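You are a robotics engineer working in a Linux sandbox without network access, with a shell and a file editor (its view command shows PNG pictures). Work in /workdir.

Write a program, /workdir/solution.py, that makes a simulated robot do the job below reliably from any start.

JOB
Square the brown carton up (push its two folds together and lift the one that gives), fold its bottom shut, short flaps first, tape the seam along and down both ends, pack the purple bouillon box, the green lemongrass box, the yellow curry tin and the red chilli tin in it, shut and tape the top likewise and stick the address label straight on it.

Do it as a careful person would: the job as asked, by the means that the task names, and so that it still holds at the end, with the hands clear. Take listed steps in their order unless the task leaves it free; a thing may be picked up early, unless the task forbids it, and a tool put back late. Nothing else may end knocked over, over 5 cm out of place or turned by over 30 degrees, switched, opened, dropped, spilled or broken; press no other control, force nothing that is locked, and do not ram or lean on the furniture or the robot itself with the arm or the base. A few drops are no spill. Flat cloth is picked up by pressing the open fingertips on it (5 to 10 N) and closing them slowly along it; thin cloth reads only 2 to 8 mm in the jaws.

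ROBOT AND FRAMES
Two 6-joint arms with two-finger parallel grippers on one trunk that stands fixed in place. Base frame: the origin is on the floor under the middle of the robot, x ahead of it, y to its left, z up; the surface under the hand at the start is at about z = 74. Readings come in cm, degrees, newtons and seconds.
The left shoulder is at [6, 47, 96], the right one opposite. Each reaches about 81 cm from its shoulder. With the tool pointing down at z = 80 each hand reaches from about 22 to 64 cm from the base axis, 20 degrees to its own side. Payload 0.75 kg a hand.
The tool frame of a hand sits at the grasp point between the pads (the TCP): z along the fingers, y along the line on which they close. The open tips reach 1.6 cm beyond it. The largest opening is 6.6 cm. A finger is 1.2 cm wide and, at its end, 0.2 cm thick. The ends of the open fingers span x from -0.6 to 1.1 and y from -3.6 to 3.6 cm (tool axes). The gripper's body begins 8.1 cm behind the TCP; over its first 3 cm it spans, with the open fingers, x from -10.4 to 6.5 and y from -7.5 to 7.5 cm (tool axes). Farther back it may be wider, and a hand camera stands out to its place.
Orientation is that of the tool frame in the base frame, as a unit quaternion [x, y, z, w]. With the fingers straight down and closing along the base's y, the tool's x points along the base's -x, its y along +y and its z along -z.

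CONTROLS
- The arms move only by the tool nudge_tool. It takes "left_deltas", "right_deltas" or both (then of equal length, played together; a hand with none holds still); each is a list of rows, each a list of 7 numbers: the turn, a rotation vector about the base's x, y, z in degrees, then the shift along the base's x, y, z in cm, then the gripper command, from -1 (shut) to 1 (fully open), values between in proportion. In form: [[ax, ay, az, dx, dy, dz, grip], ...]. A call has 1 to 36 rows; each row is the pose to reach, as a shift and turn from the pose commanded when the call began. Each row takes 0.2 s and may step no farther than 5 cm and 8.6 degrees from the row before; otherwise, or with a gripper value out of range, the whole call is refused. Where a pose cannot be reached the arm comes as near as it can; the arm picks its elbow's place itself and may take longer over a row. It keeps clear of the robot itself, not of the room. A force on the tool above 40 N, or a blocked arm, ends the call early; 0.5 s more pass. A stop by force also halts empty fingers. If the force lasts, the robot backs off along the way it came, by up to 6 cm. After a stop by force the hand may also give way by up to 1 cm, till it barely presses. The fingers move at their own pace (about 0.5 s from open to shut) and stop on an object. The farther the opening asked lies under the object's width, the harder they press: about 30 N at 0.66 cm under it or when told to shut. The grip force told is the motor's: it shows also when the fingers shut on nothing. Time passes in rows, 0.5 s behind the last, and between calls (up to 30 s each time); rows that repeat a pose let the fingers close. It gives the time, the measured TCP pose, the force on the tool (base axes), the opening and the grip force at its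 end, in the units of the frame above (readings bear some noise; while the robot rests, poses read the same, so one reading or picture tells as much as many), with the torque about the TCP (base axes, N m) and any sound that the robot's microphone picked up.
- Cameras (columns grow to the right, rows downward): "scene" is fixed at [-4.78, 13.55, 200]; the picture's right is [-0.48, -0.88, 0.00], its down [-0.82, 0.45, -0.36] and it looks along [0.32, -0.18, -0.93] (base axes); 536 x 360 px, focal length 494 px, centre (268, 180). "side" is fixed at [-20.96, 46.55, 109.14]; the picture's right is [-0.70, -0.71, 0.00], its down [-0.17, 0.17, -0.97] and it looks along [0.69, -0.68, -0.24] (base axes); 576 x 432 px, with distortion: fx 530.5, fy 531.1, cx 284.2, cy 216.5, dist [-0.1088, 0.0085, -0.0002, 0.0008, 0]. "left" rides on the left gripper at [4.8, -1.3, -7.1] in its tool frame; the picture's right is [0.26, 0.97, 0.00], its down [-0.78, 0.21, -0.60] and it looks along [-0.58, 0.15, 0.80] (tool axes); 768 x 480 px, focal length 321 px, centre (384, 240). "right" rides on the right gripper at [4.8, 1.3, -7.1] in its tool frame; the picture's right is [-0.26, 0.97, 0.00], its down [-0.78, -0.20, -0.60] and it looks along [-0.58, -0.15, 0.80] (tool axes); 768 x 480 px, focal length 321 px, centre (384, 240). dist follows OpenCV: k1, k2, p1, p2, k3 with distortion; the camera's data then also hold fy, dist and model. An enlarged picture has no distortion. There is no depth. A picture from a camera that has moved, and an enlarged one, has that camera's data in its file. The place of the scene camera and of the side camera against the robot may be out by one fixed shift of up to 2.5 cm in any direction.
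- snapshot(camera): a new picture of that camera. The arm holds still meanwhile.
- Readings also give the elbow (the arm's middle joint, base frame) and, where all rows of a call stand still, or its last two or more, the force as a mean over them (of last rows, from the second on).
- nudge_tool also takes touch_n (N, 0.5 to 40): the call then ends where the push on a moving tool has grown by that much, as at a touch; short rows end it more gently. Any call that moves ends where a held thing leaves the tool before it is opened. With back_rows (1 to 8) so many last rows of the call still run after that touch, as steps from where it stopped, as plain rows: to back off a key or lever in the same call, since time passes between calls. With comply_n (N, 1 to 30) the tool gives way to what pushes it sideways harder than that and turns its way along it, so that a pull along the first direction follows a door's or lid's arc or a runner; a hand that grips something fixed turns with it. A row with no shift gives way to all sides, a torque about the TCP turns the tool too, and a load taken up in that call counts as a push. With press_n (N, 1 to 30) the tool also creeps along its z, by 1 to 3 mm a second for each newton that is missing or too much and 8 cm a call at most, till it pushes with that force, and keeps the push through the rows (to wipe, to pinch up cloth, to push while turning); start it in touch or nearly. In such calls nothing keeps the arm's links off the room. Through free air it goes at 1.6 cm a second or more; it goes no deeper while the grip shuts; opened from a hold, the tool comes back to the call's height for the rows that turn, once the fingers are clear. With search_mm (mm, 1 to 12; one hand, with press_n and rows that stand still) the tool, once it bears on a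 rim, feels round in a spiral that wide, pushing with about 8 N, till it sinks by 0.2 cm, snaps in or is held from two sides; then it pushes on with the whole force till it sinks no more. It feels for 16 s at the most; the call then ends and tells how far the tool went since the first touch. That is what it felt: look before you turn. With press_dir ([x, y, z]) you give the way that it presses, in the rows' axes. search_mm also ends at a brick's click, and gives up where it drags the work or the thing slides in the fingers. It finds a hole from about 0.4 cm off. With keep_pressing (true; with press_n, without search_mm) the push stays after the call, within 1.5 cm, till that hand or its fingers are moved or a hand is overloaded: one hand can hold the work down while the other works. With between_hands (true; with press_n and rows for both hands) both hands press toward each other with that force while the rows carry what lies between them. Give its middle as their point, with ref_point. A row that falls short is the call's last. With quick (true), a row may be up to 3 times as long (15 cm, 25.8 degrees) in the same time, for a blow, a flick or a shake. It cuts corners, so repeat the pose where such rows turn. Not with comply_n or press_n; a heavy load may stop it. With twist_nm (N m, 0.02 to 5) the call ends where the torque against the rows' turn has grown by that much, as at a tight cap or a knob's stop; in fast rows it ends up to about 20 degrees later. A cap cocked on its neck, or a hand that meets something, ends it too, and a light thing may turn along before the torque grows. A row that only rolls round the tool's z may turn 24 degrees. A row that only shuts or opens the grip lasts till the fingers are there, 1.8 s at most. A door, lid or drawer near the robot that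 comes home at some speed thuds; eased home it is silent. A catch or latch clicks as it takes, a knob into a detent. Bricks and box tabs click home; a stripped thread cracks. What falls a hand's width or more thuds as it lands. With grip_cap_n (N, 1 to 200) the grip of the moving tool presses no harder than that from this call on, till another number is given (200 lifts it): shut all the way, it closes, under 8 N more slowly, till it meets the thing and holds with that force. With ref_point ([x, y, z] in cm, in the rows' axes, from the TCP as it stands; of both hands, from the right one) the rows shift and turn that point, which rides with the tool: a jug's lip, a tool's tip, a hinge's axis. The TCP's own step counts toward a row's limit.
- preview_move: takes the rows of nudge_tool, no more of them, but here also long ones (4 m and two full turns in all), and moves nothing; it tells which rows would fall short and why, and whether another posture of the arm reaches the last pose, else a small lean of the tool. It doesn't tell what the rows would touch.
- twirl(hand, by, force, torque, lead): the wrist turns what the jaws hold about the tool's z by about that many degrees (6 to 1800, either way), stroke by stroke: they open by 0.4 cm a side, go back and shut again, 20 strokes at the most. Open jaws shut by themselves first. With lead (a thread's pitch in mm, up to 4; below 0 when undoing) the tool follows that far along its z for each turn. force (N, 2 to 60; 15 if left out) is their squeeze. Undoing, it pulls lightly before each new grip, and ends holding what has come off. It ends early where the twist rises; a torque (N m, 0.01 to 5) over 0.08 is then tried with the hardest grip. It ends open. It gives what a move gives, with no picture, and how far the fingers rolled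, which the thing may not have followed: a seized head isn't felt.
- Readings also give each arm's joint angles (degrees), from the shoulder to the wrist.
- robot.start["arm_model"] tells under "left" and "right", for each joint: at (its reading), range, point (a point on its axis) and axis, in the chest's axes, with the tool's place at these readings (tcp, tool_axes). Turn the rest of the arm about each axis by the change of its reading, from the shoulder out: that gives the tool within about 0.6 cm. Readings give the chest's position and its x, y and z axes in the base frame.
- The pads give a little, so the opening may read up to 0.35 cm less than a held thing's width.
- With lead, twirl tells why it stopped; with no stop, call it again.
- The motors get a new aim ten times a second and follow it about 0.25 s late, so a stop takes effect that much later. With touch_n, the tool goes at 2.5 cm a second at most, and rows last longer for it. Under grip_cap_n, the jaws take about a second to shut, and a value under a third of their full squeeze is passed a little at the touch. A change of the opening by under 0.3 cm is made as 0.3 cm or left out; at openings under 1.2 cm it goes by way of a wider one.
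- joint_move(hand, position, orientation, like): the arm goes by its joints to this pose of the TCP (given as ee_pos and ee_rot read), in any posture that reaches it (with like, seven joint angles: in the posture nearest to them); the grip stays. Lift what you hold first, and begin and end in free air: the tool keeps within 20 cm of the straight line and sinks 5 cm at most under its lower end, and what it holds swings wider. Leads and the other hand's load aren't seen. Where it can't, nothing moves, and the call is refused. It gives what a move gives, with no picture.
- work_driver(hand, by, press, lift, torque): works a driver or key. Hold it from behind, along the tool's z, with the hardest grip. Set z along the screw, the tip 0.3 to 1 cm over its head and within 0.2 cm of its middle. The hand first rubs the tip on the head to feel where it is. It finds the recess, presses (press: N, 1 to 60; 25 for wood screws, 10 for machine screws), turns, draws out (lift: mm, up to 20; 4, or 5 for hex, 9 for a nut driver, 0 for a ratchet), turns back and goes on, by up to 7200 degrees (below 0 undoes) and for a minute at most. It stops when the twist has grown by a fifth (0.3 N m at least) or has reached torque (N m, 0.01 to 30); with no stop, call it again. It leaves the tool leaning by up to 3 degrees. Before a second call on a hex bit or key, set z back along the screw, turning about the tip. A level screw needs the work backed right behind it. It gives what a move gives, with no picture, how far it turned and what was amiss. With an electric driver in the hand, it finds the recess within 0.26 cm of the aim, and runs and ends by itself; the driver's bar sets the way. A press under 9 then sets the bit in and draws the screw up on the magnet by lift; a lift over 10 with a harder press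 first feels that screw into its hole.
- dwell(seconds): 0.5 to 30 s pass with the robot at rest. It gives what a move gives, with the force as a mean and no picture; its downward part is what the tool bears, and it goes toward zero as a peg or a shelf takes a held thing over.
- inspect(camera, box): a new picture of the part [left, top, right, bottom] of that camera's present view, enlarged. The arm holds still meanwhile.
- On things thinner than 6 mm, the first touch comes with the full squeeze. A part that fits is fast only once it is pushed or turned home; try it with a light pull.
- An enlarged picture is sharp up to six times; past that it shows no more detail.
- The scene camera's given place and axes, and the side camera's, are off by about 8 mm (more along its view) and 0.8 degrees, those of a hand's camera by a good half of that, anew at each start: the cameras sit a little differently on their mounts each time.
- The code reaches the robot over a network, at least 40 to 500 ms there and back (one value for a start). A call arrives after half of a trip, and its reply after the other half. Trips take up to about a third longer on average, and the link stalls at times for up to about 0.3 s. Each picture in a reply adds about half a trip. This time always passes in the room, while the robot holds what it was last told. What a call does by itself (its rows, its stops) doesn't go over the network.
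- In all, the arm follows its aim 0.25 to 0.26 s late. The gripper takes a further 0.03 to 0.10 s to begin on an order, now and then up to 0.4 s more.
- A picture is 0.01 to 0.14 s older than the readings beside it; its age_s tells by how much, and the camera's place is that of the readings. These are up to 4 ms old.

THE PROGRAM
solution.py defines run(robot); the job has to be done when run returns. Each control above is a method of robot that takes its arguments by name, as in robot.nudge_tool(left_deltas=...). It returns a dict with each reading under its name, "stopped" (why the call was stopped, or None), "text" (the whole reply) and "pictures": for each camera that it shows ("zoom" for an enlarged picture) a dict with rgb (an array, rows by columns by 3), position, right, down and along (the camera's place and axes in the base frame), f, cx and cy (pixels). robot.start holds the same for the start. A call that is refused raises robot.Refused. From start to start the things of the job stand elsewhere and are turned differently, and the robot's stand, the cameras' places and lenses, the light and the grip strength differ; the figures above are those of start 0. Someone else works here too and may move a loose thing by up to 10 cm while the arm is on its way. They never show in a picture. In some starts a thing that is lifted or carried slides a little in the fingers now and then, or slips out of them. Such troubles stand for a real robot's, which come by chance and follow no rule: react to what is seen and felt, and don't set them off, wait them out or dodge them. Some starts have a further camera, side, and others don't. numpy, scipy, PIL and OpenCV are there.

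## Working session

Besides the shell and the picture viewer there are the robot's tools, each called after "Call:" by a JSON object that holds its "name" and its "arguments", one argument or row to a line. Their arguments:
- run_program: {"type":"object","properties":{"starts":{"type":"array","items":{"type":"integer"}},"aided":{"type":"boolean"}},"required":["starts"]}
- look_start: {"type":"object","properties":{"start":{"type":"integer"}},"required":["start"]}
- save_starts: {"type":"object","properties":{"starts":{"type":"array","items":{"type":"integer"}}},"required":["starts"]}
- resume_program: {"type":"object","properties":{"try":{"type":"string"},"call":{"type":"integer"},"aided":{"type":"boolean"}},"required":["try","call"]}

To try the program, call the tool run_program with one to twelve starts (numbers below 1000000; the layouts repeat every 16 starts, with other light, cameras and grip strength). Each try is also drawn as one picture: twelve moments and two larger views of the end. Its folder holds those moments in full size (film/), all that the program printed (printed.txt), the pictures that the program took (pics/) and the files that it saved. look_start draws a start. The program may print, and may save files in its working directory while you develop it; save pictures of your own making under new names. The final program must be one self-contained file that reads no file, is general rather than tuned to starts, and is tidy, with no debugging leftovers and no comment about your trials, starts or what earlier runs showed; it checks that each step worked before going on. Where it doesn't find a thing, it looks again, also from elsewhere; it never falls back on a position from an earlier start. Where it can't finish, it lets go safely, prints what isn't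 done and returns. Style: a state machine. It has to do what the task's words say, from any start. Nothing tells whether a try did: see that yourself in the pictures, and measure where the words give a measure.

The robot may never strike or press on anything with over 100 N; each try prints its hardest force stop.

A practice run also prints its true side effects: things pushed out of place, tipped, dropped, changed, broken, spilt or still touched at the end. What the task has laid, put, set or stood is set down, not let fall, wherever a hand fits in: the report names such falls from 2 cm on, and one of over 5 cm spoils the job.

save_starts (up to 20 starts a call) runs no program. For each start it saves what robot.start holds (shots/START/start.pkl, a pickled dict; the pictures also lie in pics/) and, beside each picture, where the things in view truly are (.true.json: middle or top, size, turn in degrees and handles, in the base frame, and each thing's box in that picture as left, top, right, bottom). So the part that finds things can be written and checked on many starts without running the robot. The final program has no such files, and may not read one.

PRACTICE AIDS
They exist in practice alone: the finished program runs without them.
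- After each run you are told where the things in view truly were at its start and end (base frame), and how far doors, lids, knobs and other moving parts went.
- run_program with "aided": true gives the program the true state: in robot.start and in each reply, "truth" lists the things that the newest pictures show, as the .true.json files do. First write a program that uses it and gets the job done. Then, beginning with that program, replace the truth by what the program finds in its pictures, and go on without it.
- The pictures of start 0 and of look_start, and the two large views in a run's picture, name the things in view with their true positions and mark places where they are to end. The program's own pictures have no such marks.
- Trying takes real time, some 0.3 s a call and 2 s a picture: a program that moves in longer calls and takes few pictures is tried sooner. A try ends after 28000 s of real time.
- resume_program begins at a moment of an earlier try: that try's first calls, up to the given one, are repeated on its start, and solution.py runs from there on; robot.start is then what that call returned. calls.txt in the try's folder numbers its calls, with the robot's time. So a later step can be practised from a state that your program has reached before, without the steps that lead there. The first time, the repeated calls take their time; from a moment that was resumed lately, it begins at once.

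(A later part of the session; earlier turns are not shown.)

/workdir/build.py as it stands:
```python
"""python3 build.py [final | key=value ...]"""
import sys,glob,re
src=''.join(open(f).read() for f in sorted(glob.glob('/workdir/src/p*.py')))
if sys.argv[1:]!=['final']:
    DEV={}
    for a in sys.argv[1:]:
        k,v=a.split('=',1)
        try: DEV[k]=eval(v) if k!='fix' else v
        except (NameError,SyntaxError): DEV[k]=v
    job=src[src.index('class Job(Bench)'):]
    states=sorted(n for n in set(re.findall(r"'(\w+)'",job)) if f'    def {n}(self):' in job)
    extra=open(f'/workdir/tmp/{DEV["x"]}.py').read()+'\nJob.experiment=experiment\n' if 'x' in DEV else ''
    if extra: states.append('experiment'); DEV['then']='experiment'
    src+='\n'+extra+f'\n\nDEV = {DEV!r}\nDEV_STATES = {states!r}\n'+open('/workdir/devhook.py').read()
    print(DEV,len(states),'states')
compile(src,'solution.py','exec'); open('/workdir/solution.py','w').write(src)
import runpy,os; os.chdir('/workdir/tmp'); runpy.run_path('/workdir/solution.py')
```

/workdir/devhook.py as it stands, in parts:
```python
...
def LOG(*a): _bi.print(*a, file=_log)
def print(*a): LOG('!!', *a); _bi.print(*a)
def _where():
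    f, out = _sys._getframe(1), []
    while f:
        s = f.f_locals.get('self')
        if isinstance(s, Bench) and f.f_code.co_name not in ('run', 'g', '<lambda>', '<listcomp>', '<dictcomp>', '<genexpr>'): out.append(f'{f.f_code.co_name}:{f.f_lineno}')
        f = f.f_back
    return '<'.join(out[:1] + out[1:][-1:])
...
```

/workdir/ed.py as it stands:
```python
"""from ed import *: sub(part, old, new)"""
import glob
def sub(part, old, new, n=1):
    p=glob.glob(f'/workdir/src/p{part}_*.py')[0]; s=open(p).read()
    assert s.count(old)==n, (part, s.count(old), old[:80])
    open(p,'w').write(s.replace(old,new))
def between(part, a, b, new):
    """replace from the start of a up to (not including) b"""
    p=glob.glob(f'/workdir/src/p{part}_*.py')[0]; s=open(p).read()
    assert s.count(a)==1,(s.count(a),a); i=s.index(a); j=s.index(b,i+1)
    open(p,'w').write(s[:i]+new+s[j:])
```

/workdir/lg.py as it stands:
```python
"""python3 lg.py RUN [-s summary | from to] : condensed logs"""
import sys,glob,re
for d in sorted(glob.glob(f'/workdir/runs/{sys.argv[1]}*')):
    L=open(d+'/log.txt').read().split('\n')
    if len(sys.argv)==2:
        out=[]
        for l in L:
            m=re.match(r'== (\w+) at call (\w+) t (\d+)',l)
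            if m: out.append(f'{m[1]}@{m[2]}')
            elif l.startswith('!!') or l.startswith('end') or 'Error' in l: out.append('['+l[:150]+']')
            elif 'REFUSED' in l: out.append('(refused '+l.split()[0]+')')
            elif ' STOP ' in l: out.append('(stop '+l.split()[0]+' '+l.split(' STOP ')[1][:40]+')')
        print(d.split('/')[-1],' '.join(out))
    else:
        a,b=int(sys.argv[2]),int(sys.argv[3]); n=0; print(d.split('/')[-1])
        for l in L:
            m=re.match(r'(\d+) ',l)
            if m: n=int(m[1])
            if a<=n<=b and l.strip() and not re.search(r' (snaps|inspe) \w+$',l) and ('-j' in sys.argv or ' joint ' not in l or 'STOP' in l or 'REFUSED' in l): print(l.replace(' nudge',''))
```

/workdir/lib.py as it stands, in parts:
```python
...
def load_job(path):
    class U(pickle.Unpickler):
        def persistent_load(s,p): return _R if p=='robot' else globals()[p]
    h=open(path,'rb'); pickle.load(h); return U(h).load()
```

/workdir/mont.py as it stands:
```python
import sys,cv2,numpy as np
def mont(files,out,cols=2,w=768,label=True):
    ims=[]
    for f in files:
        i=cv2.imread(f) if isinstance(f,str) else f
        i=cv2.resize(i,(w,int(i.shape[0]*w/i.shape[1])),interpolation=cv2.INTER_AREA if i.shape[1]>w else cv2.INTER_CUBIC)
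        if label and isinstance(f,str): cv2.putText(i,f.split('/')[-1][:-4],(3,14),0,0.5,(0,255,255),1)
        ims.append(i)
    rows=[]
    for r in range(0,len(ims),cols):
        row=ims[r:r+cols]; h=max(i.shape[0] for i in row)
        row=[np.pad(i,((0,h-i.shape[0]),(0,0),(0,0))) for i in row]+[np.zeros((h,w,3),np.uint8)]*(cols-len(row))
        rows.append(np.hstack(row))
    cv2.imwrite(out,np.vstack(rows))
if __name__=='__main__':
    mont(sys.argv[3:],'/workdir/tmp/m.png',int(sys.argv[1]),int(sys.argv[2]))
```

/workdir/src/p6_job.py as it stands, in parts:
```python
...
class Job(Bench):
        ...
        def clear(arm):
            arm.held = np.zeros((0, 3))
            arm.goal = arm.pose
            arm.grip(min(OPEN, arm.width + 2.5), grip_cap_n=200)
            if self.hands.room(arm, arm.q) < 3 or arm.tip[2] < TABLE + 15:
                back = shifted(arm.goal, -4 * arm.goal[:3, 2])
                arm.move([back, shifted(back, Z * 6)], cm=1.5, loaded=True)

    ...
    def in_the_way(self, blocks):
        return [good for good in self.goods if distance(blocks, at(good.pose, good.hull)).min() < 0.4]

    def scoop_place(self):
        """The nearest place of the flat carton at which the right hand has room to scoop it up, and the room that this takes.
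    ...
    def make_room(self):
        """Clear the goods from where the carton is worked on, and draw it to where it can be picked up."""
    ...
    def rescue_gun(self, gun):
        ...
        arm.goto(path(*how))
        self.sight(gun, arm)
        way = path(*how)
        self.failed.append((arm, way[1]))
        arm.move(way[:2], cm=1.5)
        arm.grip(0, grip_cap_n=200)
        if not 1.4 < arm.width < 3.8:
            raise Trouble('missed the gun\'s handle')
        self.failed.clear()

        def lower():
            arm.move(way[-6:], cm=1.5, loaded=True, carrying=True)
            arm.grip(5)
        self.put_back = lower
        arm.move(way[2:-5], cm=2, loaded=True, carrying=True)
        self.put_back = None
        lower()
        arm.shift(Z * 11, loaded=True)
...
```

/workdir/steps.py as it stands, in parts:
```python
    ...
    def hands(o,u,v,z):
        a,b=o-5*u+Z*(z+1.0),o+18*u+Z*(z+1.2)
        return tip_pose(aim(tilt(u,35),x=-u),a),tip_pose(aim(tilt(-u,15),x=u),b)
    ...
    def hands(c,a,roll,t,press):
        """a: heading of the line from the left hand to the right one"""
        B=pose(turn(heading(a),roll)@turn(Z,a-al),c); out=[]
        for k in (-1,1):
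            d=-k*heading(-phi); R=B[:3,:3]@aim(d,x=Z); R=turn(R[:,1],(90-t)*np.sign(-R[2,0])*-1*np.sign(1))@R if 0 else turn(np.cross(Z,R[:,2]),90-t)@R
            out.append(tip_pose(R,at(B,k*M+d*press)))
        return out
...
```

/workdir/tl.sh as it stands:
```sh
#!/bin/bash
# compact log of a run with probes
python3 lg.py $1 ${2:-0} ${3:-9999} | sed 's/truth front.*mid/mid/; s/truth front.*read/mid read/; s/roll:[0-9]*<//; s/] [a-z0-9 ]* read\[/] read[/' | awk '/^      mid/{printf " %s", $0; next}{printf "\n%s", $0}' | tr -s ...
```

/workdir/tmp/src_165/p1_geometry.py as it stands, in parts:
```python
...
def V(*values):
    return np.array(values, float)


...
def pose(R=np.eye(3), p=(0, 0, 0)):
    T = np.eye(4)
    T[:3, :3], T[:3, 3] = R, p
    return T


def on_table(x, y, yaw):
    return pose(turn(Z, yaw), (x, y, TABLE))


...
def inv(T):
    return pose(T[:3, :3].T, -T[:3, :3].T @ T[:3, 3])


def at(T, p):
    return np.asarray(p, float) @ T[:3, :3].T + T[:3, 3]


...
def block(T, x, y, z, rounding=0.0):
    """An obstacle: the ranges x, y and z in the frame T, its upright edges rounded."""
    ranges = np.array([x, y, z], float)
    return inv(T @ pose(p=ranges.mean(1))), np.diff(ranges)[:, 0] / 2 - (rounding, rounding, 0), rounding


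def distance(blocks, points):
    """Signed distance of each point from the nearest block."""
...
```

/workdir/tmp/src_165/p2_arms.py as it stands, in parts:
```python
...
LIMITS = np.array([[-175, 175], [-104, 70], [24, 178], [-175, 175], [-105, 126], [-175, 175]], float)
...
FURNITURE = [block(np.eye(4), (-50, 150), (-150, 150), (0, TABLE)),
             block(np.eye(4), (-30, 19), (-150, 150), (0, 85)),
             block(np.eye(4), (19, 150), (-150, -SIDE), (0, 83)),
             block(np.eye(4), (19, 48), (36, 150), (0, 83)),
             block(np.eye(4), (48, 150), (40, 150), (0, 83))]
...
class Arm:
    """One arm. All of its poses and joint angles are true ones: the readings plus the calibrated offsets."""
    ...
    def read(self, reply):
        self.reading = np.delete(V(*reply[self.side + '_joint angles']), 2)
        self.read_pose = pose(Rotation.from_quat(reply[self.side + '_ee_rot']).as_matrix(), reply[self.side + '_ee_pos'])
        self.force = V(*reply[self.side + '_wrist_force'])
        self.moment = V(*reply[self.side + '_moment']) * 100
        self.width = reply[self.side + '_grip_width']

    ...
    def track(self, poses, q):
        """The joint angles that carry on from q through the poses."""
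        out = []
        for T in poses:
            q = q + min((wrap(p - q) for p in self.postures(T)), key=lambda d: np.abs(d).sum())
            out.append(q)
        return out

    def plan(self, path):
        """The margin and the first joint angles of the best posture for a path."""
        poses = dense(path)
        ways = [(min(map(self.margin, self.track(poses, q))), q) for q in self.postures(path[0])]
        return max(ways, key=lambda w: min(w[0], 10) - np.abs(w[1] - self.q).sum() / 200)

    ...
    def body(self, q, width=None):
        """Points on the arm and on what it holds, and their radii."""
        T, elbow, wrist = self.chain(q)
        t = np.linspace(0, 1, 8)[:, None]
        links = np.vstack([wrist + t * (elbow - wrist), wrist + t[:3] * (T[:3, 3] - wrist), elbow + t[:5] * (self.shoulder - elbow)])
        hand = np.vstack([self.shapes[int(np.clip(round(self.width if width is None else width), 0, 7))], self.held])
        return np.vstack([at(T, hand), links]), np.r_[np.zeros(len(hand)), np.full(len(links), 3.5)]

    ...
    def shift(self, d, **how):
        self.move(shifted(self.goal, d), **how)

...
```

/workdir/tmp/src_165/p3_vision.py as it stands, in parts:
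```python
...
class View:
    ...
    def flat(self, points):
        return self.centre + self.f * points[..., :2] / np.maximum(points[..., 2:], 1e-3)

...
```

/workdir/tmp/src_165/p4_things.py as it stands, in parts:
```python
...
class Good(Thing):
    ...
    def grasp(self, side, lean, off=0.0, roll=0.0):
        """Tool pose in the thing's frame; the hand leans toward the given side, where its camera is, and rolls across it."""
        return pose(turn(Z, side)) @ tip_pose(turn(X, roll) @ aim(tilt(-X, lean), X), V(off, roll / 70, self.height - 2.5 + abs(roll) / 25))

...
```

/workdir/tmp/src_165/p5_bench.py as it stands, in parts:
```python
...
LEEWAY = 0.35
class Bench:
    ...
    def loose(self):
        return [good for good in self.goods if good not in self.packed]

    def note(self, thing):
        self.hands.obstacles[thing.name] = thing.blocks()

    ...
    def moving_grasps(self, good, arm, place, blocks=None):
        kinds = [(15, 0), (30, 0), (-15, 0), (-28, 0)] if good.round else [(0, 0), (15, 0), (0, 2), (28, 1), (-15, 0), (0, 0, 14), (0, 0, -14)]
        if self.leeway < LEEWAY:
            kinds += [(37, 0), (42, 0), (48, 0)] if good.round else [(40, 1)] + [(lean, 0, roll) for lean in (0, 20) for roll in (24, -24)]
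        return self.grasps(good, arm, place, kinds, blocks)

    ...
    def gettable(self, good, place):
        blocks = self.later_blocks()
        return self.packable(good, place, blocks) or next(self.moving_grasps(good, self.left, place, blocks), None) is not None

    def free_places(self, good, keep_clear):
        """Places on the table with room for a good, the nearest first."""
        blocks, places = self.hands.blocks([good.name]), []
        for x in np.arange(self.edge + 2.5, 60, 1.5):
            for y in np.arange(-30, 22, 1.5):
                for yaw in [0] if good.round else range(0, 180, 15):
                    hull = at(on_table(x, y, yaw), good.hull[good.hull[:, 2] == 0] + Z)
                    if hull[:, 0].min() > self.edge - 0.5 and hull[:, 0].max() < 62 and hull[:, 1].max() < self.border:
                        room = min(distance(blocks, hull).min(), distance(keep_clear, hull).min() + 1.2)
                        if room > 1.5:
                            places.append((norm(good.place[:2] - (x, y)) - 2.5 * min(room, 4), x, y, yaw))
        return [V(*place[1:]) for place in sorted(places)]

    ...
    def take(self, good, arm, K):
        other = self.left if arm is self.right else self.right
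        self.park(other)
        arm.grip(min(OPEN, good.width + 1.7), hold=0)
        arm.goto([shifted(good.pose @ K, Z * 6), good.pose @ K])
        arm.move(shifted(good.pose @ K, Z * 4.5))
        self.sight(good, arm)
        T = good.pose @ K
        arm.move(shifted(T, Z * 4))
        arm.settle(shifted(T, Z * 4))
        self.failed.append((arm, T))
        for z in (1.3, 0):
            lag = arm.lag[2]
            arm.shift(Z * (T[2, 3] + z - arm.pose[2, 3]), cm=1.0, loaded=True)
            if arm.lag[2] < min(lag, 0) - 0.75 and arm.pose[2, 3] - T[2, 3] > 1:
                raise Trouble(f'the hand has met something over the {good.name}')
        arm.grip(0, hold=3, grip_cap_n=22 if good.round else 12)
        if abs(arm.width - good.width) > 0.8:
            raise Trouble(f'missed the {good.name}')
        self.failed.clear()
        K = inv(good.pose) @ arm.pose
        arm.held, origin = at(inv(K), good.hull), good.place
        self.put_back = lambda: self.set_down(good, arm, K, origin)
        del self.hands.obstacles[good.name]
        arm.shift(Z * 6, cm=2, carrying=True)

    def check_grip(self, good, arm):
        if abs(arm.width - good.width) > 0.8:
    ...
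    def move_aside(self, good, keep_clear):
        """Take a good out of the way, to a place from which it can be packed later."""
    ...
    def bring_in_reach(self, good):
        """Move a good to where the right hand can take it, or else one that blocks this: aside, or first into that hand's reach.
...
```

```bash
cd /workdir && ./tl.sh 165_start185 395 420 200 | grep -v "truth front\|card share"; echo; ./tl.sh 165_start185 478 584 200 | grep -v "truth front\|card share\|yellow share\|red share"
```

```text
165_start185
== pack at call 396 t 732 cpu 56
 fit 400_085 purple share 0.77 n 54 x[46.1 14.8 165.1] sd 0.06 | box [46.2, 15.1, 75.6] -15.0 t0
 fit 401_086 green share 0.61 n 50 x[29.7 8.6 108.4] sd 0.07 | box [29.6, 8.8, 75.7] 105.0 t0 | pot [26.2, 52.2, 75.8] -90.0 t0
 fit 402_087 yellow share 0.90 n 53 x[44.6 7. -0. ] sd 0.07 | tin [44.8, 7.2, 75.9] -115.0 t0
 fit 403_088 red share 0.86 n 50 x[36.7 17.2 0. ] sd 0.07 | tin [36.9, 17.5, 75.8] 82.0 t0
404 754s take:1258<pack:2238 R1 tip[32.7 -69.6 104.7] lag[0 0 -0.4] a1 F[3 -2 2] w6.15
408 762s take:1260<pack:2238 R2 tip[29.6 8.3 79 ] lag[0.1 0.2 0.4] a1 F[1 3 2] w6.15
 fit 409_089 green share 0.00 n 0 x[29.7 8.6 108.4] sd 0.85 | box [23.8, 13.3, 75.7] 106.0 t0
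 fit 410_090 green share 0.01 n 1 x[29.2 8.4 109.2] sd 0.66 | box [23.8, 13.3, 75.7] 106.0 t0
 pack:2238 bring_in_reach:1331 <genexpr>:1331 move_aside:1312 move_good:1302 take:1261 sight:1180
!! pack: the green lemongrass box is not where it was
414 766s clear:1399<let_go:1414 R2 tip[29.6 8.2 78.7] lag[0 0.1 0.2] a0 F[1 3 1] w6.60
415 769s clear:1402<let_go:1414 R8 tip[30.1 7.3 88.5] lag[-0.1 0.1 0.3] a0 F[1 0 -4] w6.60
416 770s clear:1399<let_go:1414 L2 tip[32.6 69.4 104.8] lag[0.1 0.1 -0.1] a0 F[2 3 1] w6.56
== pack at call 418 t 774 cpu 74



165_start185
 fit 480_104 purple share 1.00 n 50 x[41.4 -12.8 133.4] sd 0.06 | box [41.3, -12.7, 76.4] 133.0 t1
== pack at call 479 t 867 cpu 78
 fit 485_106 green share 0.72 n 43 x[23.7 13. 106.4] sd 0.07 | box [23.8, 13.3, 75.7] 106.0 t0 | pot [26.2, 52.2, 75.8] -90.0 t0
 pack:2238 bring_in_reach:1340 no_plan:1353
!! pack: no way to get at the green lemongrass box
491 878s clear:1399<let_go:1414 R2 tip[32.7 -69.6 105 ] lag[0.1 -0.1 -0.1] a0 F[3 -1 -2] w6.60
492 879s clear:1399<let_go:1414 L2 tip[32.7 69.4 104.9] lag[0 0.1 -0.1] a0 F[2 2 -1] w6.60
== pack at call 492 t 879 cpu 78
 fit 496_110 green share 0.72 n 43 x[23.7 13. 106.2] sd 0.07 | box [23.8, 13.3, 75.7] 106.0 t0 | pot [26.2, 52.2, 75.8] -90.0 t0
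499 886s take:1258<pack:2238 L1 tip[32.8 69.3 105 ] lag[-0.1 0.2 -0.2] a0 F[2 1 -2] w6.09
501 890s take:1260<pack:2238 L2 tip[23.5 13 80.5] lag[-0.1 -0 -0.1] a0 F[-3 6 2] w6.09
 fit 502_113 green share 0.99 n 72 x[23.8 13.3 105.9] sd 0.08 | box [23.8, 13.3, 75.7] 106.0 t0
503 892s take:1263<pack:2238 L2 tip[23.3 13.3 79.8] lag[0.2 -0.1 0 ] a0 F[-0 -1 2] w6.09
504 893s take:1264<pack:2238 L2 tip[23.5 13.1 79.8] lag[0.1 0.1 0.1] a0 F[-4 5 1] w6.09
505 895s take:1264<pack:2238 L2 tip[23.5 13.2 80 ] lag[0 0.1 -0.1] a0 F[4 -6 -4] w6.09
506 896s take:1268<pack:2238 L4 tip[23.4 13.3 77 ] lag[0.1 -0 0 ] a0 F[-0 -2 3] w6.09
507 898s take:1268<pack:2238 L3 tip[23.4 13.3 75.8] lag[0.1 -0.1 0.1] a0 F[1 -1 3] w6.09
508 900s take:1271<pack:2238 L4 tip[23.3 13.5 75.7] lag[0.3 -0.3 0.2] a1 F[-3 3 4] w4.93
509 903s take:1279<pack:2238 L4 tip[23.7 13.1 82.1] lag[-0.1 0.1 -0.2] a1 F[-1 2 -0] w2.28 STOP stopped in row 4 (left hand): the held thing left the tool; the commanded pose is now the measured one
 pack:2238 bring_in_reach:1329 move_good:1302 take:1279 shift:333 move:330 move:446 play:427
!! pack: stopped in row 4 (left hand): the held thing left the tool; the commanded pose is now the measured one
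!! while letting go: lost the green lemongrass box
!! while letting go: lost the green lemongrass box
513 906s clear:1399<let_go:1414 R2 tip[32.6 -69.7 105.2] lag[0.1 0 -0 ] a0 F[4 -3 -1] w6.60
514 907s clear:1399<let_go:1414 L2 tip[23.7 13.1 82 ] lag[-0 0 -0] a0 F[0 0 -4] w2.52
515 910s clear:1402<let_go:1414 L8 tip[25.4 13.1 92.3] lag[-0.1 0.4 -0.6] a1 F[1 -1 -4] w2.52
== pack at call 516 t 913 cpu 81
 fit 520_115 green share 0.81 n 44 x[23.1 12.8 106.3] sd 0.07 | box [23.2, 13.2, 75.7] 106.0 t0 | pot [26.2, 52.2, 75.8] -90.0 t0
523 920s take:1258<pack:2238 L1 tip[32.7 69.3 104.6] lag[0.2 0.1 0.1] a1 F[2 2 -3] w6.09
525 924s take:1260<pack:2238 L2 tip[22.8 12.9 80.4] lag[0 -0.1 -0 ] a1 F[-3 5 2] w6.09
 fit 526_118 green share 1.00 n 73 x[23.2 13.1 105.8] sd 0.07 | box [23.2, 13.2, 75.7] 106.0 t0
527 926s take:1263<pack:2238 L2 tip[22.7 13.1 79.8] lag[0.2 -0.1 0 ] a0 F[1 -2 2] w6.09
528 928s take:1264<pack:2238 L2 tip[23 12.9 79.9] lag[0 0.1 -0 ] a0 F[-5 5 1] w6.09
529 929s take:1264<pack:2238 L2 tip[22.9 13.1 79.8] lag[0 -0 0.1] a0 F[4 -6 -4] w6.09
530 931s take:1268<pack:2238 L4 tip[23 13.1 77.2] lag[-0 -0.1 0 ] a0 F[0 -1 3] w6.09
531 932s take:1268<pack:2238 L3 tip[22.9 13.1 75.9] lag[0 -0.1 0 ] a0 F[2 -1 4] w6.09
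532 935s take:1271<pack:2238 L4 tip[22.8 13.2 75.8] lag[0.2 -0.1 0.1] a0 F[-1 1 5] w4.86
533 937s take:1279<pack:2238 L4 tip[23 12.9 82.1] lag[-0.1 0.1 -0.2] a1 F[-2 3 0] w2.82 STOP stopped in row 4 (left hand): the held thing left the tool; the commanded pose is now the measured one
 pack:2238 bring_in_reach:1329 move_good:1302 take:1279 shift:333 move:330 move:446 play:427
!! pack: stopped in row 4 (left hand): the held thing left the tool; the commanded pose is now the measured one
!! while letting go: lost the green lemongrass box
!! while letting go: lost the green lemongrass box
537 940s clear:1399<let_go:1414 R2 tip[32.4 -69.6 105.3] lag[0 0 0] a0 F[2 -0 -1] w6.60
538 942s clear:1399<let_go:1414 L2 tip[23.1 12.9 82 ] lag[-0 -0 -0] a0 F[0 -0 -4] w2.52
539 944s clear:1402<let_go:1414 L8 tip[24.8 13 92.2] lag[-0.2 0.4 -0.5] a1 F[0 -1 -5] w2.52
== pack at call 540 t 947 cpu 83
 fit 544_120 green share 0.84 n 38 x[22.4 12.6 105.1] sd 0.07 | box [22.6, 13.0, 75.7] 105.0 t0 | pot [26.2, 52.2, 75.8] -90.0 t0
547 954s take:1258<pack:2238 L1 tip[32.8 69.3 104.6] lag[0.1 0.1 0.1] a0 F[1 2 -2] w6.09
550 960s take:1260<pack:2238 L2 tip[22.1 12.6 80.3] lag[-0 -0 0.1] a0 F[-3 6 2] w6.09
 fit 551_123 green share 0.59 n 39 x[22.7 12.4 105.4] sd 0.12 | box [22.6, 13.0, 75.7] 105.0 t0
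 fit 552_124 green share 0.56 n 63 x[22.5 12.6 106.5] sd 0.10 | box [22.6, 13.0, 75.7] 105.0 t0
 pack:2238 bring_in_reach:1329 move_good:1302 take:1261 sight:1180
!! pack: the green lemongrass box is not where it was
556 964s clear:1399<let_go:1414 R2 tip[32.3 -69.6 105.3] lag[0 0 -0] a0 F[2 -1 -1] w6.60
557 966s clear:1399<let_go:1414 L2 tip[22.2 12.4 80.2] lag[-0 0.1 0 ] a0 F[-2 2 1] w6.60
558 968s clear:1402<let_go:1414 L8 tip[23.9 11.5 89.7] lag[0 0.1 -0 ] a1 F[0 0 -5] w6.60
== pack at call 559 t 971 cpu 86
 fit 563_126 green share 0.83 n 38 x[22.4 12.6 105.1] sd 0.07 | box [22.6, 13.0, 75.7] 105.0 t0 | pot [26.2, 52.2, 75.8] -90.0 t0
566 979s take:1258<pack:2238 L1 tip[32.7 69.4 104.6] lag[0.2 0.1 0.1] a0 F[3 2 -3] w6.09
569 985s take:1260<pack:2238 L2 tip[22 12.7 80.4] lag[0.1 -0.1 -0 ] a0 F[-3 6 2] w6.09
 fit 570_129 green share 0.58 n 38 x[22.4 12.3 110.2] sd 0.13 | box [22.6, 13.0, 75.7] 105.0 t0
571 987s take:1263<pack:2238 L2 tip[21.9 12.2 79.9] lag[0.1 -0.1 -0 ] a0 F[0 -1 4] w6.09
572 988s take:1268<pack:2238 L4 tip[22.1 12.3 77.1] lag[-0.1 -0.1 0 ] a0 F[-0 -0 3] w6.09
573 990s take:1268<pack:2238 L3 tip[22 12.5 75.8] lag[-0 -0.3 0.1] a1 F[-4 5 3] w6.09
574 992s take:1271<pack:2238 L4 tip[22.1 12.3 75.8] lag[-0.1 -0.1 0.1] a0 F[1 -0 3] w4.96
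575 995s take:1279<pack:2238 L4 tip[22.2 12.1 81.7] lag[-0.2 0.1 0.2] a0 F[-2 3 -0] w2.35 STOP stopped in row 3 (left hand): the held thing left the tool; the commanded pose is now the measured one
 pack:2238 bring_in_reach:1329 move_good:1302 take:1279 shift:333 move:330 move:446 play:427
!! pack: stopped in row 3 (left hand): the held thing left the tool; the commanded pose is now the measured one
!! while letting go: lost the green lemongrass box
!! while letting go: lost the green lemongrass box
579 998s clear:1399<let_go:1414 R2 tip[32.3 -69.6 105.4] lag[0 0 0] a0 F[2 -1 -0] w6.60
580 999s clear:1399<let_go:1414 L2 tip[22.3 12 81.7] lag[-0 0 -0] a0 F[0 -1 -5] w2.52
581 1002s clear:1402<let_go:1414 L8 tip[24.5 11 91.7] lag[-0.3 0.4 -0.6] a1 F[0 -1 -5] w2.52
== pack at call 582 t 1005 cpu 88
```

```bash
cd /workdir && ls runs/165_start185/job_*pack* runs/165_start185/*trouble* | head -30 && cat > tmp/p185.py <<'EOF'
from lib import *
job=load_job(glob.glob('runs/165_start185/job_86*_pack.pkl')[0])
g=job.loose[0]; print(g.name,g.place,job.edge,job.border,[ (x.name,x.place) for x in job.loose], job.box.state[:3])
g.place=V(23.8,13.3,106); job.note(g)
for arm in job.hands.arms:
  for kind in [(0, 0), (15, 0), (0, 2), (28, 1), (-15, 0), (0, 0, 8), (0, 0, -8),(0, 0, 14), (0, 0, -14),(15,0,14),(15,0,-14),(0,0,24),(0,0,-24),(20,0,24),(20,0,-24)]:
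    for side in (0,180):
        K=g.grasp(side,*kind); T=g.pose@K
        m,q=arm.plan([T]); P,r=arm.body(q,6.1)
        print(arm.side,kind,side,'margin %.0f'%m,'furn',[round((distance([b],P)-r).min(),1) for b in FURNITURE[:2]],{n[:6]:round((distance(b,P)-r).min(),1) for n,b in job.hands.obstacles.items() if n!=g.name and (distance(b,P)-r).min()<2})
EOF
PYTHONPATH=.:$PYTHONPATH python3 tmp/p185.py | sed 's/np.float64//g'
```

```text
runs/165_start185/f087_trouble_scene.jpg
runs/165_start185/f088_trouble_left.jpg
runs/165_start185/f089_trouble_right.jpg
runs/165_start185/f411_trouble_scene.jpg
runs/165_start185/f412_trouble_left.jpg
runs/165_start185/f413_trouble_right.jpg
runs/165_start185/f488_trouble_scene.jpg
runs/165_start185/f489_trouble_left.jpg
runs/165_start185/f490_trouble_right.jpg
runs/165_start185/f510_trouble_scene.jpg
runs/165_start185/f511_trouble_left.jpg
runs/165_start185/f512_trouble_right.jpg
runs/165_start185/f534_trouble_scene.jpg
runs/165_start185/f535_trouble_left.jpg
runs/165_start185/f536_trouble_right.jpg
runs/165_start185/f553_trouble_scene.jpg
runs/165_start185/f554_trouble_left.jpg
runs/165_start185/f555_trouble_right.jpg
runs/165_start185/f576_trouble_scene.jpg
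runs/165_start185/f577_trouble_left.jpg
runs/165_start185/f578_trouble_right.jpg
runs/165_start185/f599_trouble_scene.jpg
runs/165_start185/f600_trouble_left.jpg
runs/165_start185/f601_trouble_right.jpg
runs/165_start185/job_1005.1_pack.pkl
runs/165_start185/job_666.4_pack.pkl
runs/165_start185/job_731.7_pack.pkl
runs/165_start185/job_774.3_pack.pkl
runs/165_start185/job_815.6_pack.pkl
runs/165_start185/job_866.6_pack.pkl
green lemongrass box [ 23.68  13.03 106.33] 22.57954023826143 21.866460157827756 [('green lemongrass box', array([ 23.68,  13.03, 106.33])), ('yellow curry tin', array([44.55,  7.  ,  0.  ])), ('red chilli tin', array([36.75, 17.21,  0.  ]))] [ 39.66 -15.   -47.36]
left (0, 0) 0 margin 32 furn [(0.9), (-1.3)] {}
left (0, 0) 180 margin 4 furn [(0.9), (-1.3)] {}
left (15, 0) 0 margin 10 furn [(0.8), (-1.7)] {}
left (15, 0) 180 margin 0 furn [(0.8), (-1.0)] {}
left (0, 2) 0 margin 30 furn [(0.9), (-1.8)] {}
left (0, 2) 180 margin 3 furn [(0.9), (-0.7)] {}
left (28, 1) 0 margin 5 furn [(0.6), (-2.8)] {}
left (28, 1) 180 margin 1 furn [(0.6), (-0.9)] {}
left (-15, 0) 0 margin 35 furn [(0.8), (-0.9)] {}
left (-15, 0) 180 margin 10 furn [(0.8), (-1.7)] {}
left (0, 0, 8) 0 margin 36 furn [(0.8), (-0.5)] {}
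left (0, 0, 8) 180 margin 9 furn [(0.8), (-2.1)] {}
left (0, 0, -8) 0 margin 31 furn [(0.8), (-2.1)] {}
left (0, 0, -8) 180 margin 16 furn [(0.8), (-0.5)] {}
left (0, 0, 14) 0 margin 40 furn [(0.7), (0.2)] {}
left (0, 0, 14) 180 margin 12 furn [(0.7), (-2.6)] {}
left (0, 0, -14) 0 margin 32 furn [(0.7), (-2.6)] {}
left (0, 0, -14) 180 margin 24 furn [(0.7), (0.2)] {}
left (15, 0, 14) 0 margin 23 furn [(0.5), (-0.5)] {}
left (15, 0, 14) 180 margin 13 furn [(0.5), (-2.6)] {}
left (15, 0, -14) 0 margin 11 furn [(0.5), (-3.2)] {}
left (15, 0, -14) 180 margin 15 furn [(0.5), (0.8)] {}
left (0, 0, 24) 0 margin 38 furn [(0.6), (1.3)] {}
left (0, 0, 24) 180 margin 28 furn [(0.6), (-3.7)] {}
left (0, 0, -24) 0 margin 36 furn [(0.6), (-3.7)] {}
left (0, 0, -24) 180 margin 34 furn [(0.6), (1.3)] {}
left (20, 0, 24) 0 margin 29 furn [(0.4), (0.3)] {}
left (20, 0, 24) 180 margin 16 furn [(0.4), (-3.8)] {}
left (20, 0, -24) 0 margin 16 furn [(0.4), (-4.7)] {}
left (20, 0, -24) 180 margin 22 furn [(0.4), (1.6)] {}
right (0, 0) 0 margin -10 furn [(0.9), (-1.9)] {}
right (0, 0) 180 margin -10 furn [(0.9), (-1.9)] {}
right (15, 0) 0 margin -10 furn [(0.8), (-3.4)] {}
right (15, 0) 180 margin 7 furn [(0.8), (-1.0)] {}
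right (0, 2) 0 margin -10 furn [(0.9), (-2.9)] {}
right (0, 2) 180 margin -10 furn [(0.9), (-0.9)] {}
right (28, 1) 0 margin -10 furn [(1.0), (-4.7)] {}
right (28, 1) 180 margin 16 furn [(0.6), (-0.9)] {}
right (-15, 0) 0 margin 7 furn [(0.8), (-0.9)] {}
right (-15, 0) 180 margin -10 furn [(0.8), (-3.4)] {}
right (0, 0, 8) 0 margin -10 furn [(0.7), (-1.7)] {}
right (0, 0, 8) 180 margin -10 furn [(0.8), (-2.2)] {}
right (0, 0, -8) 0 margin -10 furn [(0.8), (-2.2)] {}
right (0, 0, -8) 180 margin -10 furn [(0.7), (-1.7)] {}
right (0, 0, 14) 0 margin -10 furn [(0.7), (-1.6)] {}
right (0, 0, 14) 180 margin -3 furn [(0.7), (-2.6)] {}
right (0, 0, -14) 0 margin -3 furn [(0.7), (-2.6)] {}
right (0, 0, -14) 180 margin -10 furn [(0.7), (-1.6)] {}
right (15, 0, 14) 0 margin -10 furn [(0.6), (-2.8)] {}
right (15, 0, 14) 180 margin 14 furn [(0.5), (-2.6)] {}
right (15, 0, -14) 0 margin -10 furn [(0.6), (-3.5)] {}
right (15, 0, -14) 180 margin -10 furn [(0.6), (0.5)] {}
right (0, 0, 24) 0 margin -10 furn [(0.6), (-1.4)] {}
right (0, 0, 24) 180 margin 5 furn [(0.6), (-3.7)] {}
right (0, 0, -24) 0 margin 5 furn [(0.6), (-3.7)] {}
right (0, 0, -24) 180 margin -10 furn [(0.6), (-1.4)] {}
right (20, 0, 24) 0 margin -10 furn [(0.7), (-3.5)] {}
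right (20, 0, 24) 180 margin 19 furn [(0.4), (-3.8)] {}
right (20, 0, -24) 0 margin -10 furn [(0.5), (-4.6)] {}
right (20, 0, -24) 180 margin -10 furn [(0.4), (1.0)] {'carton': (1.0)}
```

```bash
cd /workdir && python3 mont.py 2 700 runs/165_start185/f510_trouble_scene.jpg runs/165_start185/f511_trouble_left.jpg start0/pics/000_side.png $(ls runs/165_start185/film/* | tail -1); ls runs/165_start185/film | tail -4
```

```text
08_705s.png
09_862s.png
10_949s.png
11_1032s.png
```

View /workdir/tmp/m.png

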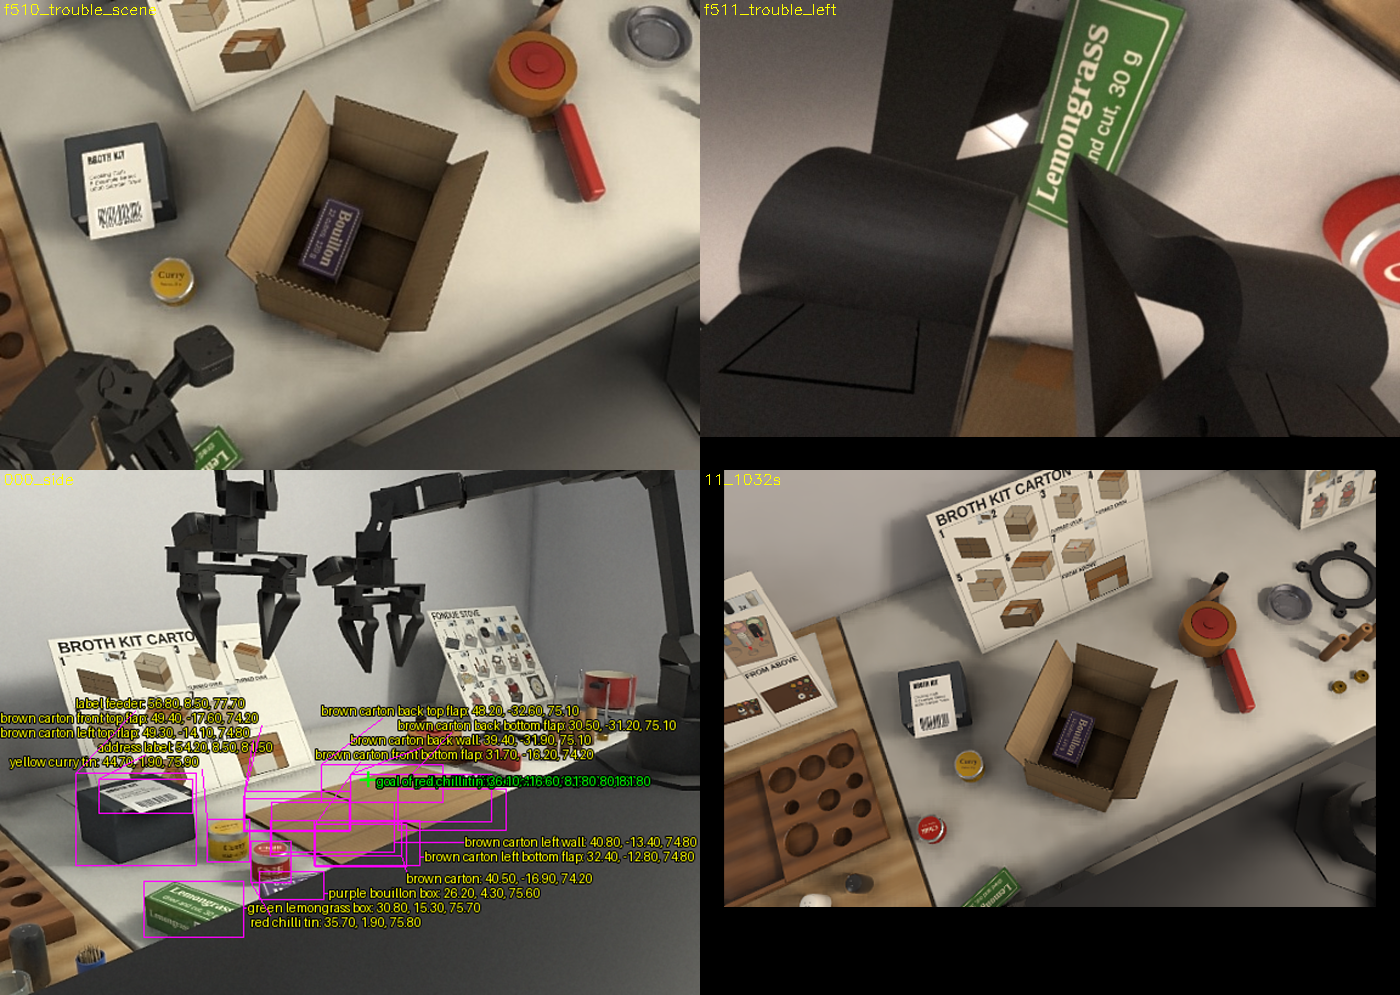

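```bash
cd /workdir && python3 - <<'EOF'
from ed import *
sub(5,"[(40, 1)] + [(lean, 0, roll) for lean in (0, 20) for roll in (24, -24)]","[(40, 1)] + [(lean, 0, roll) for roll in (14, -14, 18, -18) for lean in (5, 20)]")
sub(5,"""        self.failed.clear()
        K = inv(good.pose) @ arm.pose""","""        K = inv(good.pose) @ arm.pose""")
sub(5,"""        arm.shift(Z * 6, cm=2, carrying=True)
""","""        arm.shift(Z * 6, cm=2, carrying=True)
        self.failed.clear()
""")
EOF
ls runs/165_start183/job_* | tr '\n' ' '; cat > tmp/m183.py <<'EOF'
from lib import *
fs=sorted(glob.glob('runs/165_start183/job_*make_room.pkl'),key=lambda f:float(f.split('_')[2]))
for f in fs[:7]:
    job=load_job(f)
    place,needed=job.scoop_place()
    needed += [block(on_table(*job.work), (-15, 15), (-15, 15), (0, 18), 15)]
    print(f,job.slid,job.flat.place,place,[(g.name[:3],g.place,[round(distance([b],at(g.pose,g.hull)).min(),1) for b in needed[-3:]]) for g in job.in_the_way(needed)],[g.name for g in job.goods if not job.gettable(g,g.place)], job.goods[2].place)
EOF
PYTHONPATH=.:$PYTHONPATH python3 tmp/m183.py | sed 's/np.float64//g'
```

```text
runs/165_start183/job_117.4_make_room.pkl runs/165_start183/job_147.4_make_room.pkl runs/165_start183/job_163.2_make_room.pkl runs/165_start183/job_179.3_make_room.pkl runs/165_start183/job_207.2_make_room.pkl runs/165_start183/job_234.3_make_room.pkl runs/165_start183/job_261.7_make_room.pkl runs/165_start183/job_288.2_make_room.pkl runs/165_start183/job_313.9_make_room.pkl runs/165_start183/job_340.0_make_room.pkl runs/165_start183/job_366.1_make_room.pkl runs/165_start183/job_394.3_make_room.pkl runs/165_start183/job_4.7_calibrate.pkl runs/165_start183/job_422.4_make_room.pkl runs/165_start183/job_447.5_make_room.pkl runs/165_start183/job_474.2_make_room.pkl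 runs/165_start183/job_501.2_make_room.pkl runs/165_start183/job_526.4_make_room.pkl runs/165_start183/job_551.8_make_room.pkl runs/165_start183/job_80.0_make_room.pkl runs/165_start183/job_80.0_take_stock.pkl runs/165_start183/job_80.0_make_room.pkl False [  49.69  -17.73 -107.44] [ 47.63 -15.89 -91.44] [('pur', array([ 27.41,  -7.65, 107.37]), [(4.3), (4.7), (-3.2)]), ('yel', array([42.8 ,  2.23, -0.  ]), [(18.5), (0.6), (-0.6)])] ['purple bouillon box'] [42.8   2.23 -0.  ]
runs/165_start183/job_117.4_make_room.pkl False [  49.68  -17.73 -107.44] [ 47.63 -15.89 -91.44] [('yel', array([42.82,  2.23, -0.  ]), [(18.5), (0.6), (-0.6)])] [] [42.82  2.23 -0.  ]
runs/165_start183/job_147.4_make_room.pkl False [  49.69  -17.73 -107.44] [  49.18  -14.59 -103.44] [] [] [44.12  4.5  80.  ]
runs/165_start183/job_163.2_make_room.pkl True [  50.26  -14.56 -104.21] [  50.26  -14.56 -104.21] [('yel', array([44.31,  4.46, -0.  ]), [(16.5), (0.1), (1.8)])] [] [44.31  4.46 -0.  ]
runs/165_start183/job_179.3_make_room.pkl True [  50.26  -14.56 -104.2 ] [  50.26  -14.56 -104.2 ] [('yel', array([44.32,  4.46,  0.  ]), [(16.5), (0.1), (1.9)])] [] [44.32  4.46  0.  ]
runs/165_start183/job_207.2_make_room.pkl True [  50.26  -14.55 -104.21] [  50.26  -14.55 -104.21] [('yel', array([44.12,  4.5 ,  0.  ]), [(16.4), (-0.1), (1.8)])] [] [44.12  4.5   0.  ]
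runs/165_start183/job_234.3_make_room.pkl True [  50.26  -14.55 -104.2 ] [  50.26  -14.55 -104.2 ] [('yel', array([44.12,  4.5 ,  0.  ]), [(16.4), (-0.1), (1.8)])] [] [44.12  4.5   0.  ]
```

```bash
cd /workdir && python3 - <<'EOF'
from ed import *
sub(5,"""                    hull = at(on_table(x, y, yaw), good.hull[good.hull[:, 2] == 0] + Z)
                    if hull[:, 0].min() > self.edge - 0.5 and hull[:, 0].max() < 62 and hull[:, 1].max() < self.border:
                        room = min(distance(blocks, hull).min(), distance(keep_clear, hull).min() + 1.2)
""","""                    foot = at(on_table(x, y, yaw), good.hull[good.hull[:, 2] == 0] + Z)
                    if foot[:, 0].min() > self.edge - 0.5 and foot[:, 0].max() < 62 and foot[:, 1].max() < self.border:
                        hull = np.vstack([foot, foot + Z * (good.height - 1)])
                        room = min(distance(blocks, foot).min(), distance(keep_clear, hull).min() + 1.0)
""")
EOF
cat > tmp/m183b.py <<'EOF'
from lib import *
job=load_job('runs/165_start183/job_207.2_make_room.pkl')
place,needed=job.scoop_place()
needed += [block(on_table(*job.work), (-15, 15), (-15, 15), (0, 18), 15)]
job.move_good=lambda g,arm,K,p: print(g.name,g.place,arm.side,p,[round(distance([b],at(on_table(*p),g.hull)).min(),1) for b in needed[-3:]])
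print(job.move_aside(job.goods[2],needed))
job=load_job(glob.glob('runs/165_start185/job_86*_pack.pkl')[0])
g=job.loose[0]
job.move_good=lambda g,arm,K,p: print(g.name,g.place,arm.side,p,K[:3,2],K[:3,1])
job.slide_box=lambda goal: print('slide',goal)
for pl in (V(23.8,13.3,106),V(22,12.6,105),V(22,5,90),V(22.5,18,80)):
  job.leeway=LEEWAY
  for k in range(3):
    g.place=pl; job.note(g)
    try: job.bring_in_reach(g); break
    except Trouble as e: print(e)
EOF
PYTHONPATH=.:$PYTHONPATH python3 tmp/m183b.py | sed 's/np.float64//g'; grep -n "def \|lead" devhook.py | head -40
```

```text
yellow curry tin [44.12  4.5   0.  ] left [44.12  6.    0.  ] [(17.9), (1.1), (3.3)]
True
no way to get at the green lemongrass box
green lemongrass box [ 23.8  13.3 106. ] left [28.08 12.   90.  ] [ 0.    0.24 -0.97] [ 0.   -0.97 -0.24]
no way to get at the green lemongrass box
no way to get at the green lemongrass box
no way to get at the green lemongrass box
no way to get at the green lemongrass box
no way to get at the green lemongrass box
no way to get at the green lemongrass box
no way to get at the green lemongrass box
no way to get at the green lemongrass box
green lemongrass box [22.5 18.  80. ] left [ 26.58  12.   105.  ] [-0.34  0.29 -0.89] [ 0.   -0.95 -0.31]
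7:def LOG(*a): _bi.print(*a, file=_log)
8:def print(*a): LOG('!!', *a); _bi.print(*a)
9:def _where():
16:def _drawn(view, solids, colour):
26:    def __init__(s, robot): s.robot, s.start, s.Refused, s.n, s.job, s.truth, s.move, s.t, s.fits = robot, robot.start, robot.Refused, 0, None, {}, None, 0, 0
27:    def __getattr__(s, name):
28:        def call(**k):
53:def _roller(v):
68:def _true_box():
75:def _fit2(self, views, colour, model, *a, **k):
91:def _bfit2(self, views, *a, **k):
99:def coverage(view, points, aside):
104:    def persistent_id(s, o): return 'robot' if o is _tap else o.__name__ if isinstance(o, type) and globals().get(o.__name__) is o else None
106:    def persistent_load(s, p): return _tap if p == 'robot' else globals()[p]
108:def _state(name, f):
109:    def g(self):
127:def run(robot):
```

```bash
cd /workdir && sed -n 26,52p devhook.py | cut -c1-260
```

```text
    def __init__(s, robot): s.robot, s.start, s.Refused, s.n, s.job, s.truth, s.move, s.t, s.fits = robot, robot.start, robot.Refused, 0, None, {}, None, 0, 0
    def __getattr__(s, name):
        def call(**k):
            s.n += 1
            try: r = getattr(s.robot, name)(**k)
            except s.Refused as e: LOG(s.n, _where(), name, 'REFUSED', str(e)[:200]); s.n -= 1; raise
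            s.t = r.get('time_s', s.t)
            if 'right_moment' in r: s.last = r
            if 'truth' in r: s.truth = {t['name']: t for t in r['truth']}
            line = f"{s.n} {s.t:.0f}s {_where()} {name[:5]}"
            if name in ('nudge_tool', 'joint_move', 'dwell'):
                s.move = s.n, r['time_s'], r['right_ee_pos']
                for a in s.job.hands.arms:
                    if a.side + '_deltas' in k or k.get('hand') == a.side:
                        a.read(r)
                        line += f" {a.side[0].upper()}{len(k.get(a.side + '_deltas', []))} tip{a.tip} " + (f"lag{a.lag} a{gap(a.goal, a.pose)[1]:.0f} F{a.force.round()} w{a.width:.2f}" + (f" M{(s.job.box.pose[:3, :3].T @ a.moment).round()}" if ('tape' in _wher
                text = r['text']; extra = _re.findall(r'(?:heard|sound)[^\n]*', text) + [l for l in text.split('\n') if 'short' in l]
                line += ''.join(' | ' + x[:200] for x in extra) + (f" STOP {r['stopped']}" if r['stopped'] else '')
            else: line += ' ' + k.get('camera', '')
            LOG(_re.sub(r'\[ +', '[', _re.sub(r' +', ' ', line)).replace('. ', ' ').replace('.]', ']'))
            if name == 'nudge_tool' and _where().split('<')[-1].split(':')[0] in DEV.get('probe', ()):
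                cv2.imwrite(f'f{s.n:03d}_probe.jpg', s.inspect(camera='scene', box=[160, 70, 428, 250])['pictures']['zoom']['rgb'][..., ::-1]); LOG('      ' + _true_box() + ''.join(_roller(v) for n, v in s.truth.items() if n == 'red tape gun' and 'tape' in _wh
                if DEV.get('gunpics') and 'right_deltas' in k and 'red tape gun' in s.truth:
                    j, tr = s.job, dict(s.truth); v = j.eyes.hand(j.right)
                    _pk.dump(dict(png=cv2.imencode('.png', v.rgb)[1], f=v.f, centre=v.centre, camera=v.camera, white=j.eyes.white['right'], tool=j.right.pose, grip=j.gun_grip, B=_tap.B, box=j.box.pose @ pose(p=Z * j.box.top), gun=tr['red tape gun'], w=j.right.
            return r
        return call
```

```bash
cd /workdir && python3 - <<'EOF'
s=open('devhook.py').read()
s=s.replace("def _roller(v):","""_lead = Arm.lead
def _lead2(self, path):
    qs = np.array(self.track([self.goal] + path, self.q)) - self.offset
    if qs[:, 2].min() < 24 or (qs > LIMITS[:, 1]).any() or (qs < LIMITS[:, 0]).any(): LOG('    LIMIT', self.side, _where(), qs.min(0).round(), qs.max(0).round())
    return _lead(self, path)
Arm.lead = _lead2
def _roller(v):""",1)
open('devhook.py','w').write(s)
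EOF
sed -n 9,15p devhook.py | cut -c1-250; python3 build.py shots=0
```

```text
def _where():
    f, out = _sys._getframe(1), []
    while f:
        s = f.f_locals.get('self')
        if isinstance(s, Bench) and f.f_code.co_name not in ('run', 'g', '<lambda>', '<listcomp>', '<dictcomp>', '<genexpr>'): out.append(f'{f.f_code.co_name}:{f.f_lineno}')
        f = f.f_back
    return '<'.join(out[:1] + out[1:][-1:])
{'shots': 0} 20 states
```

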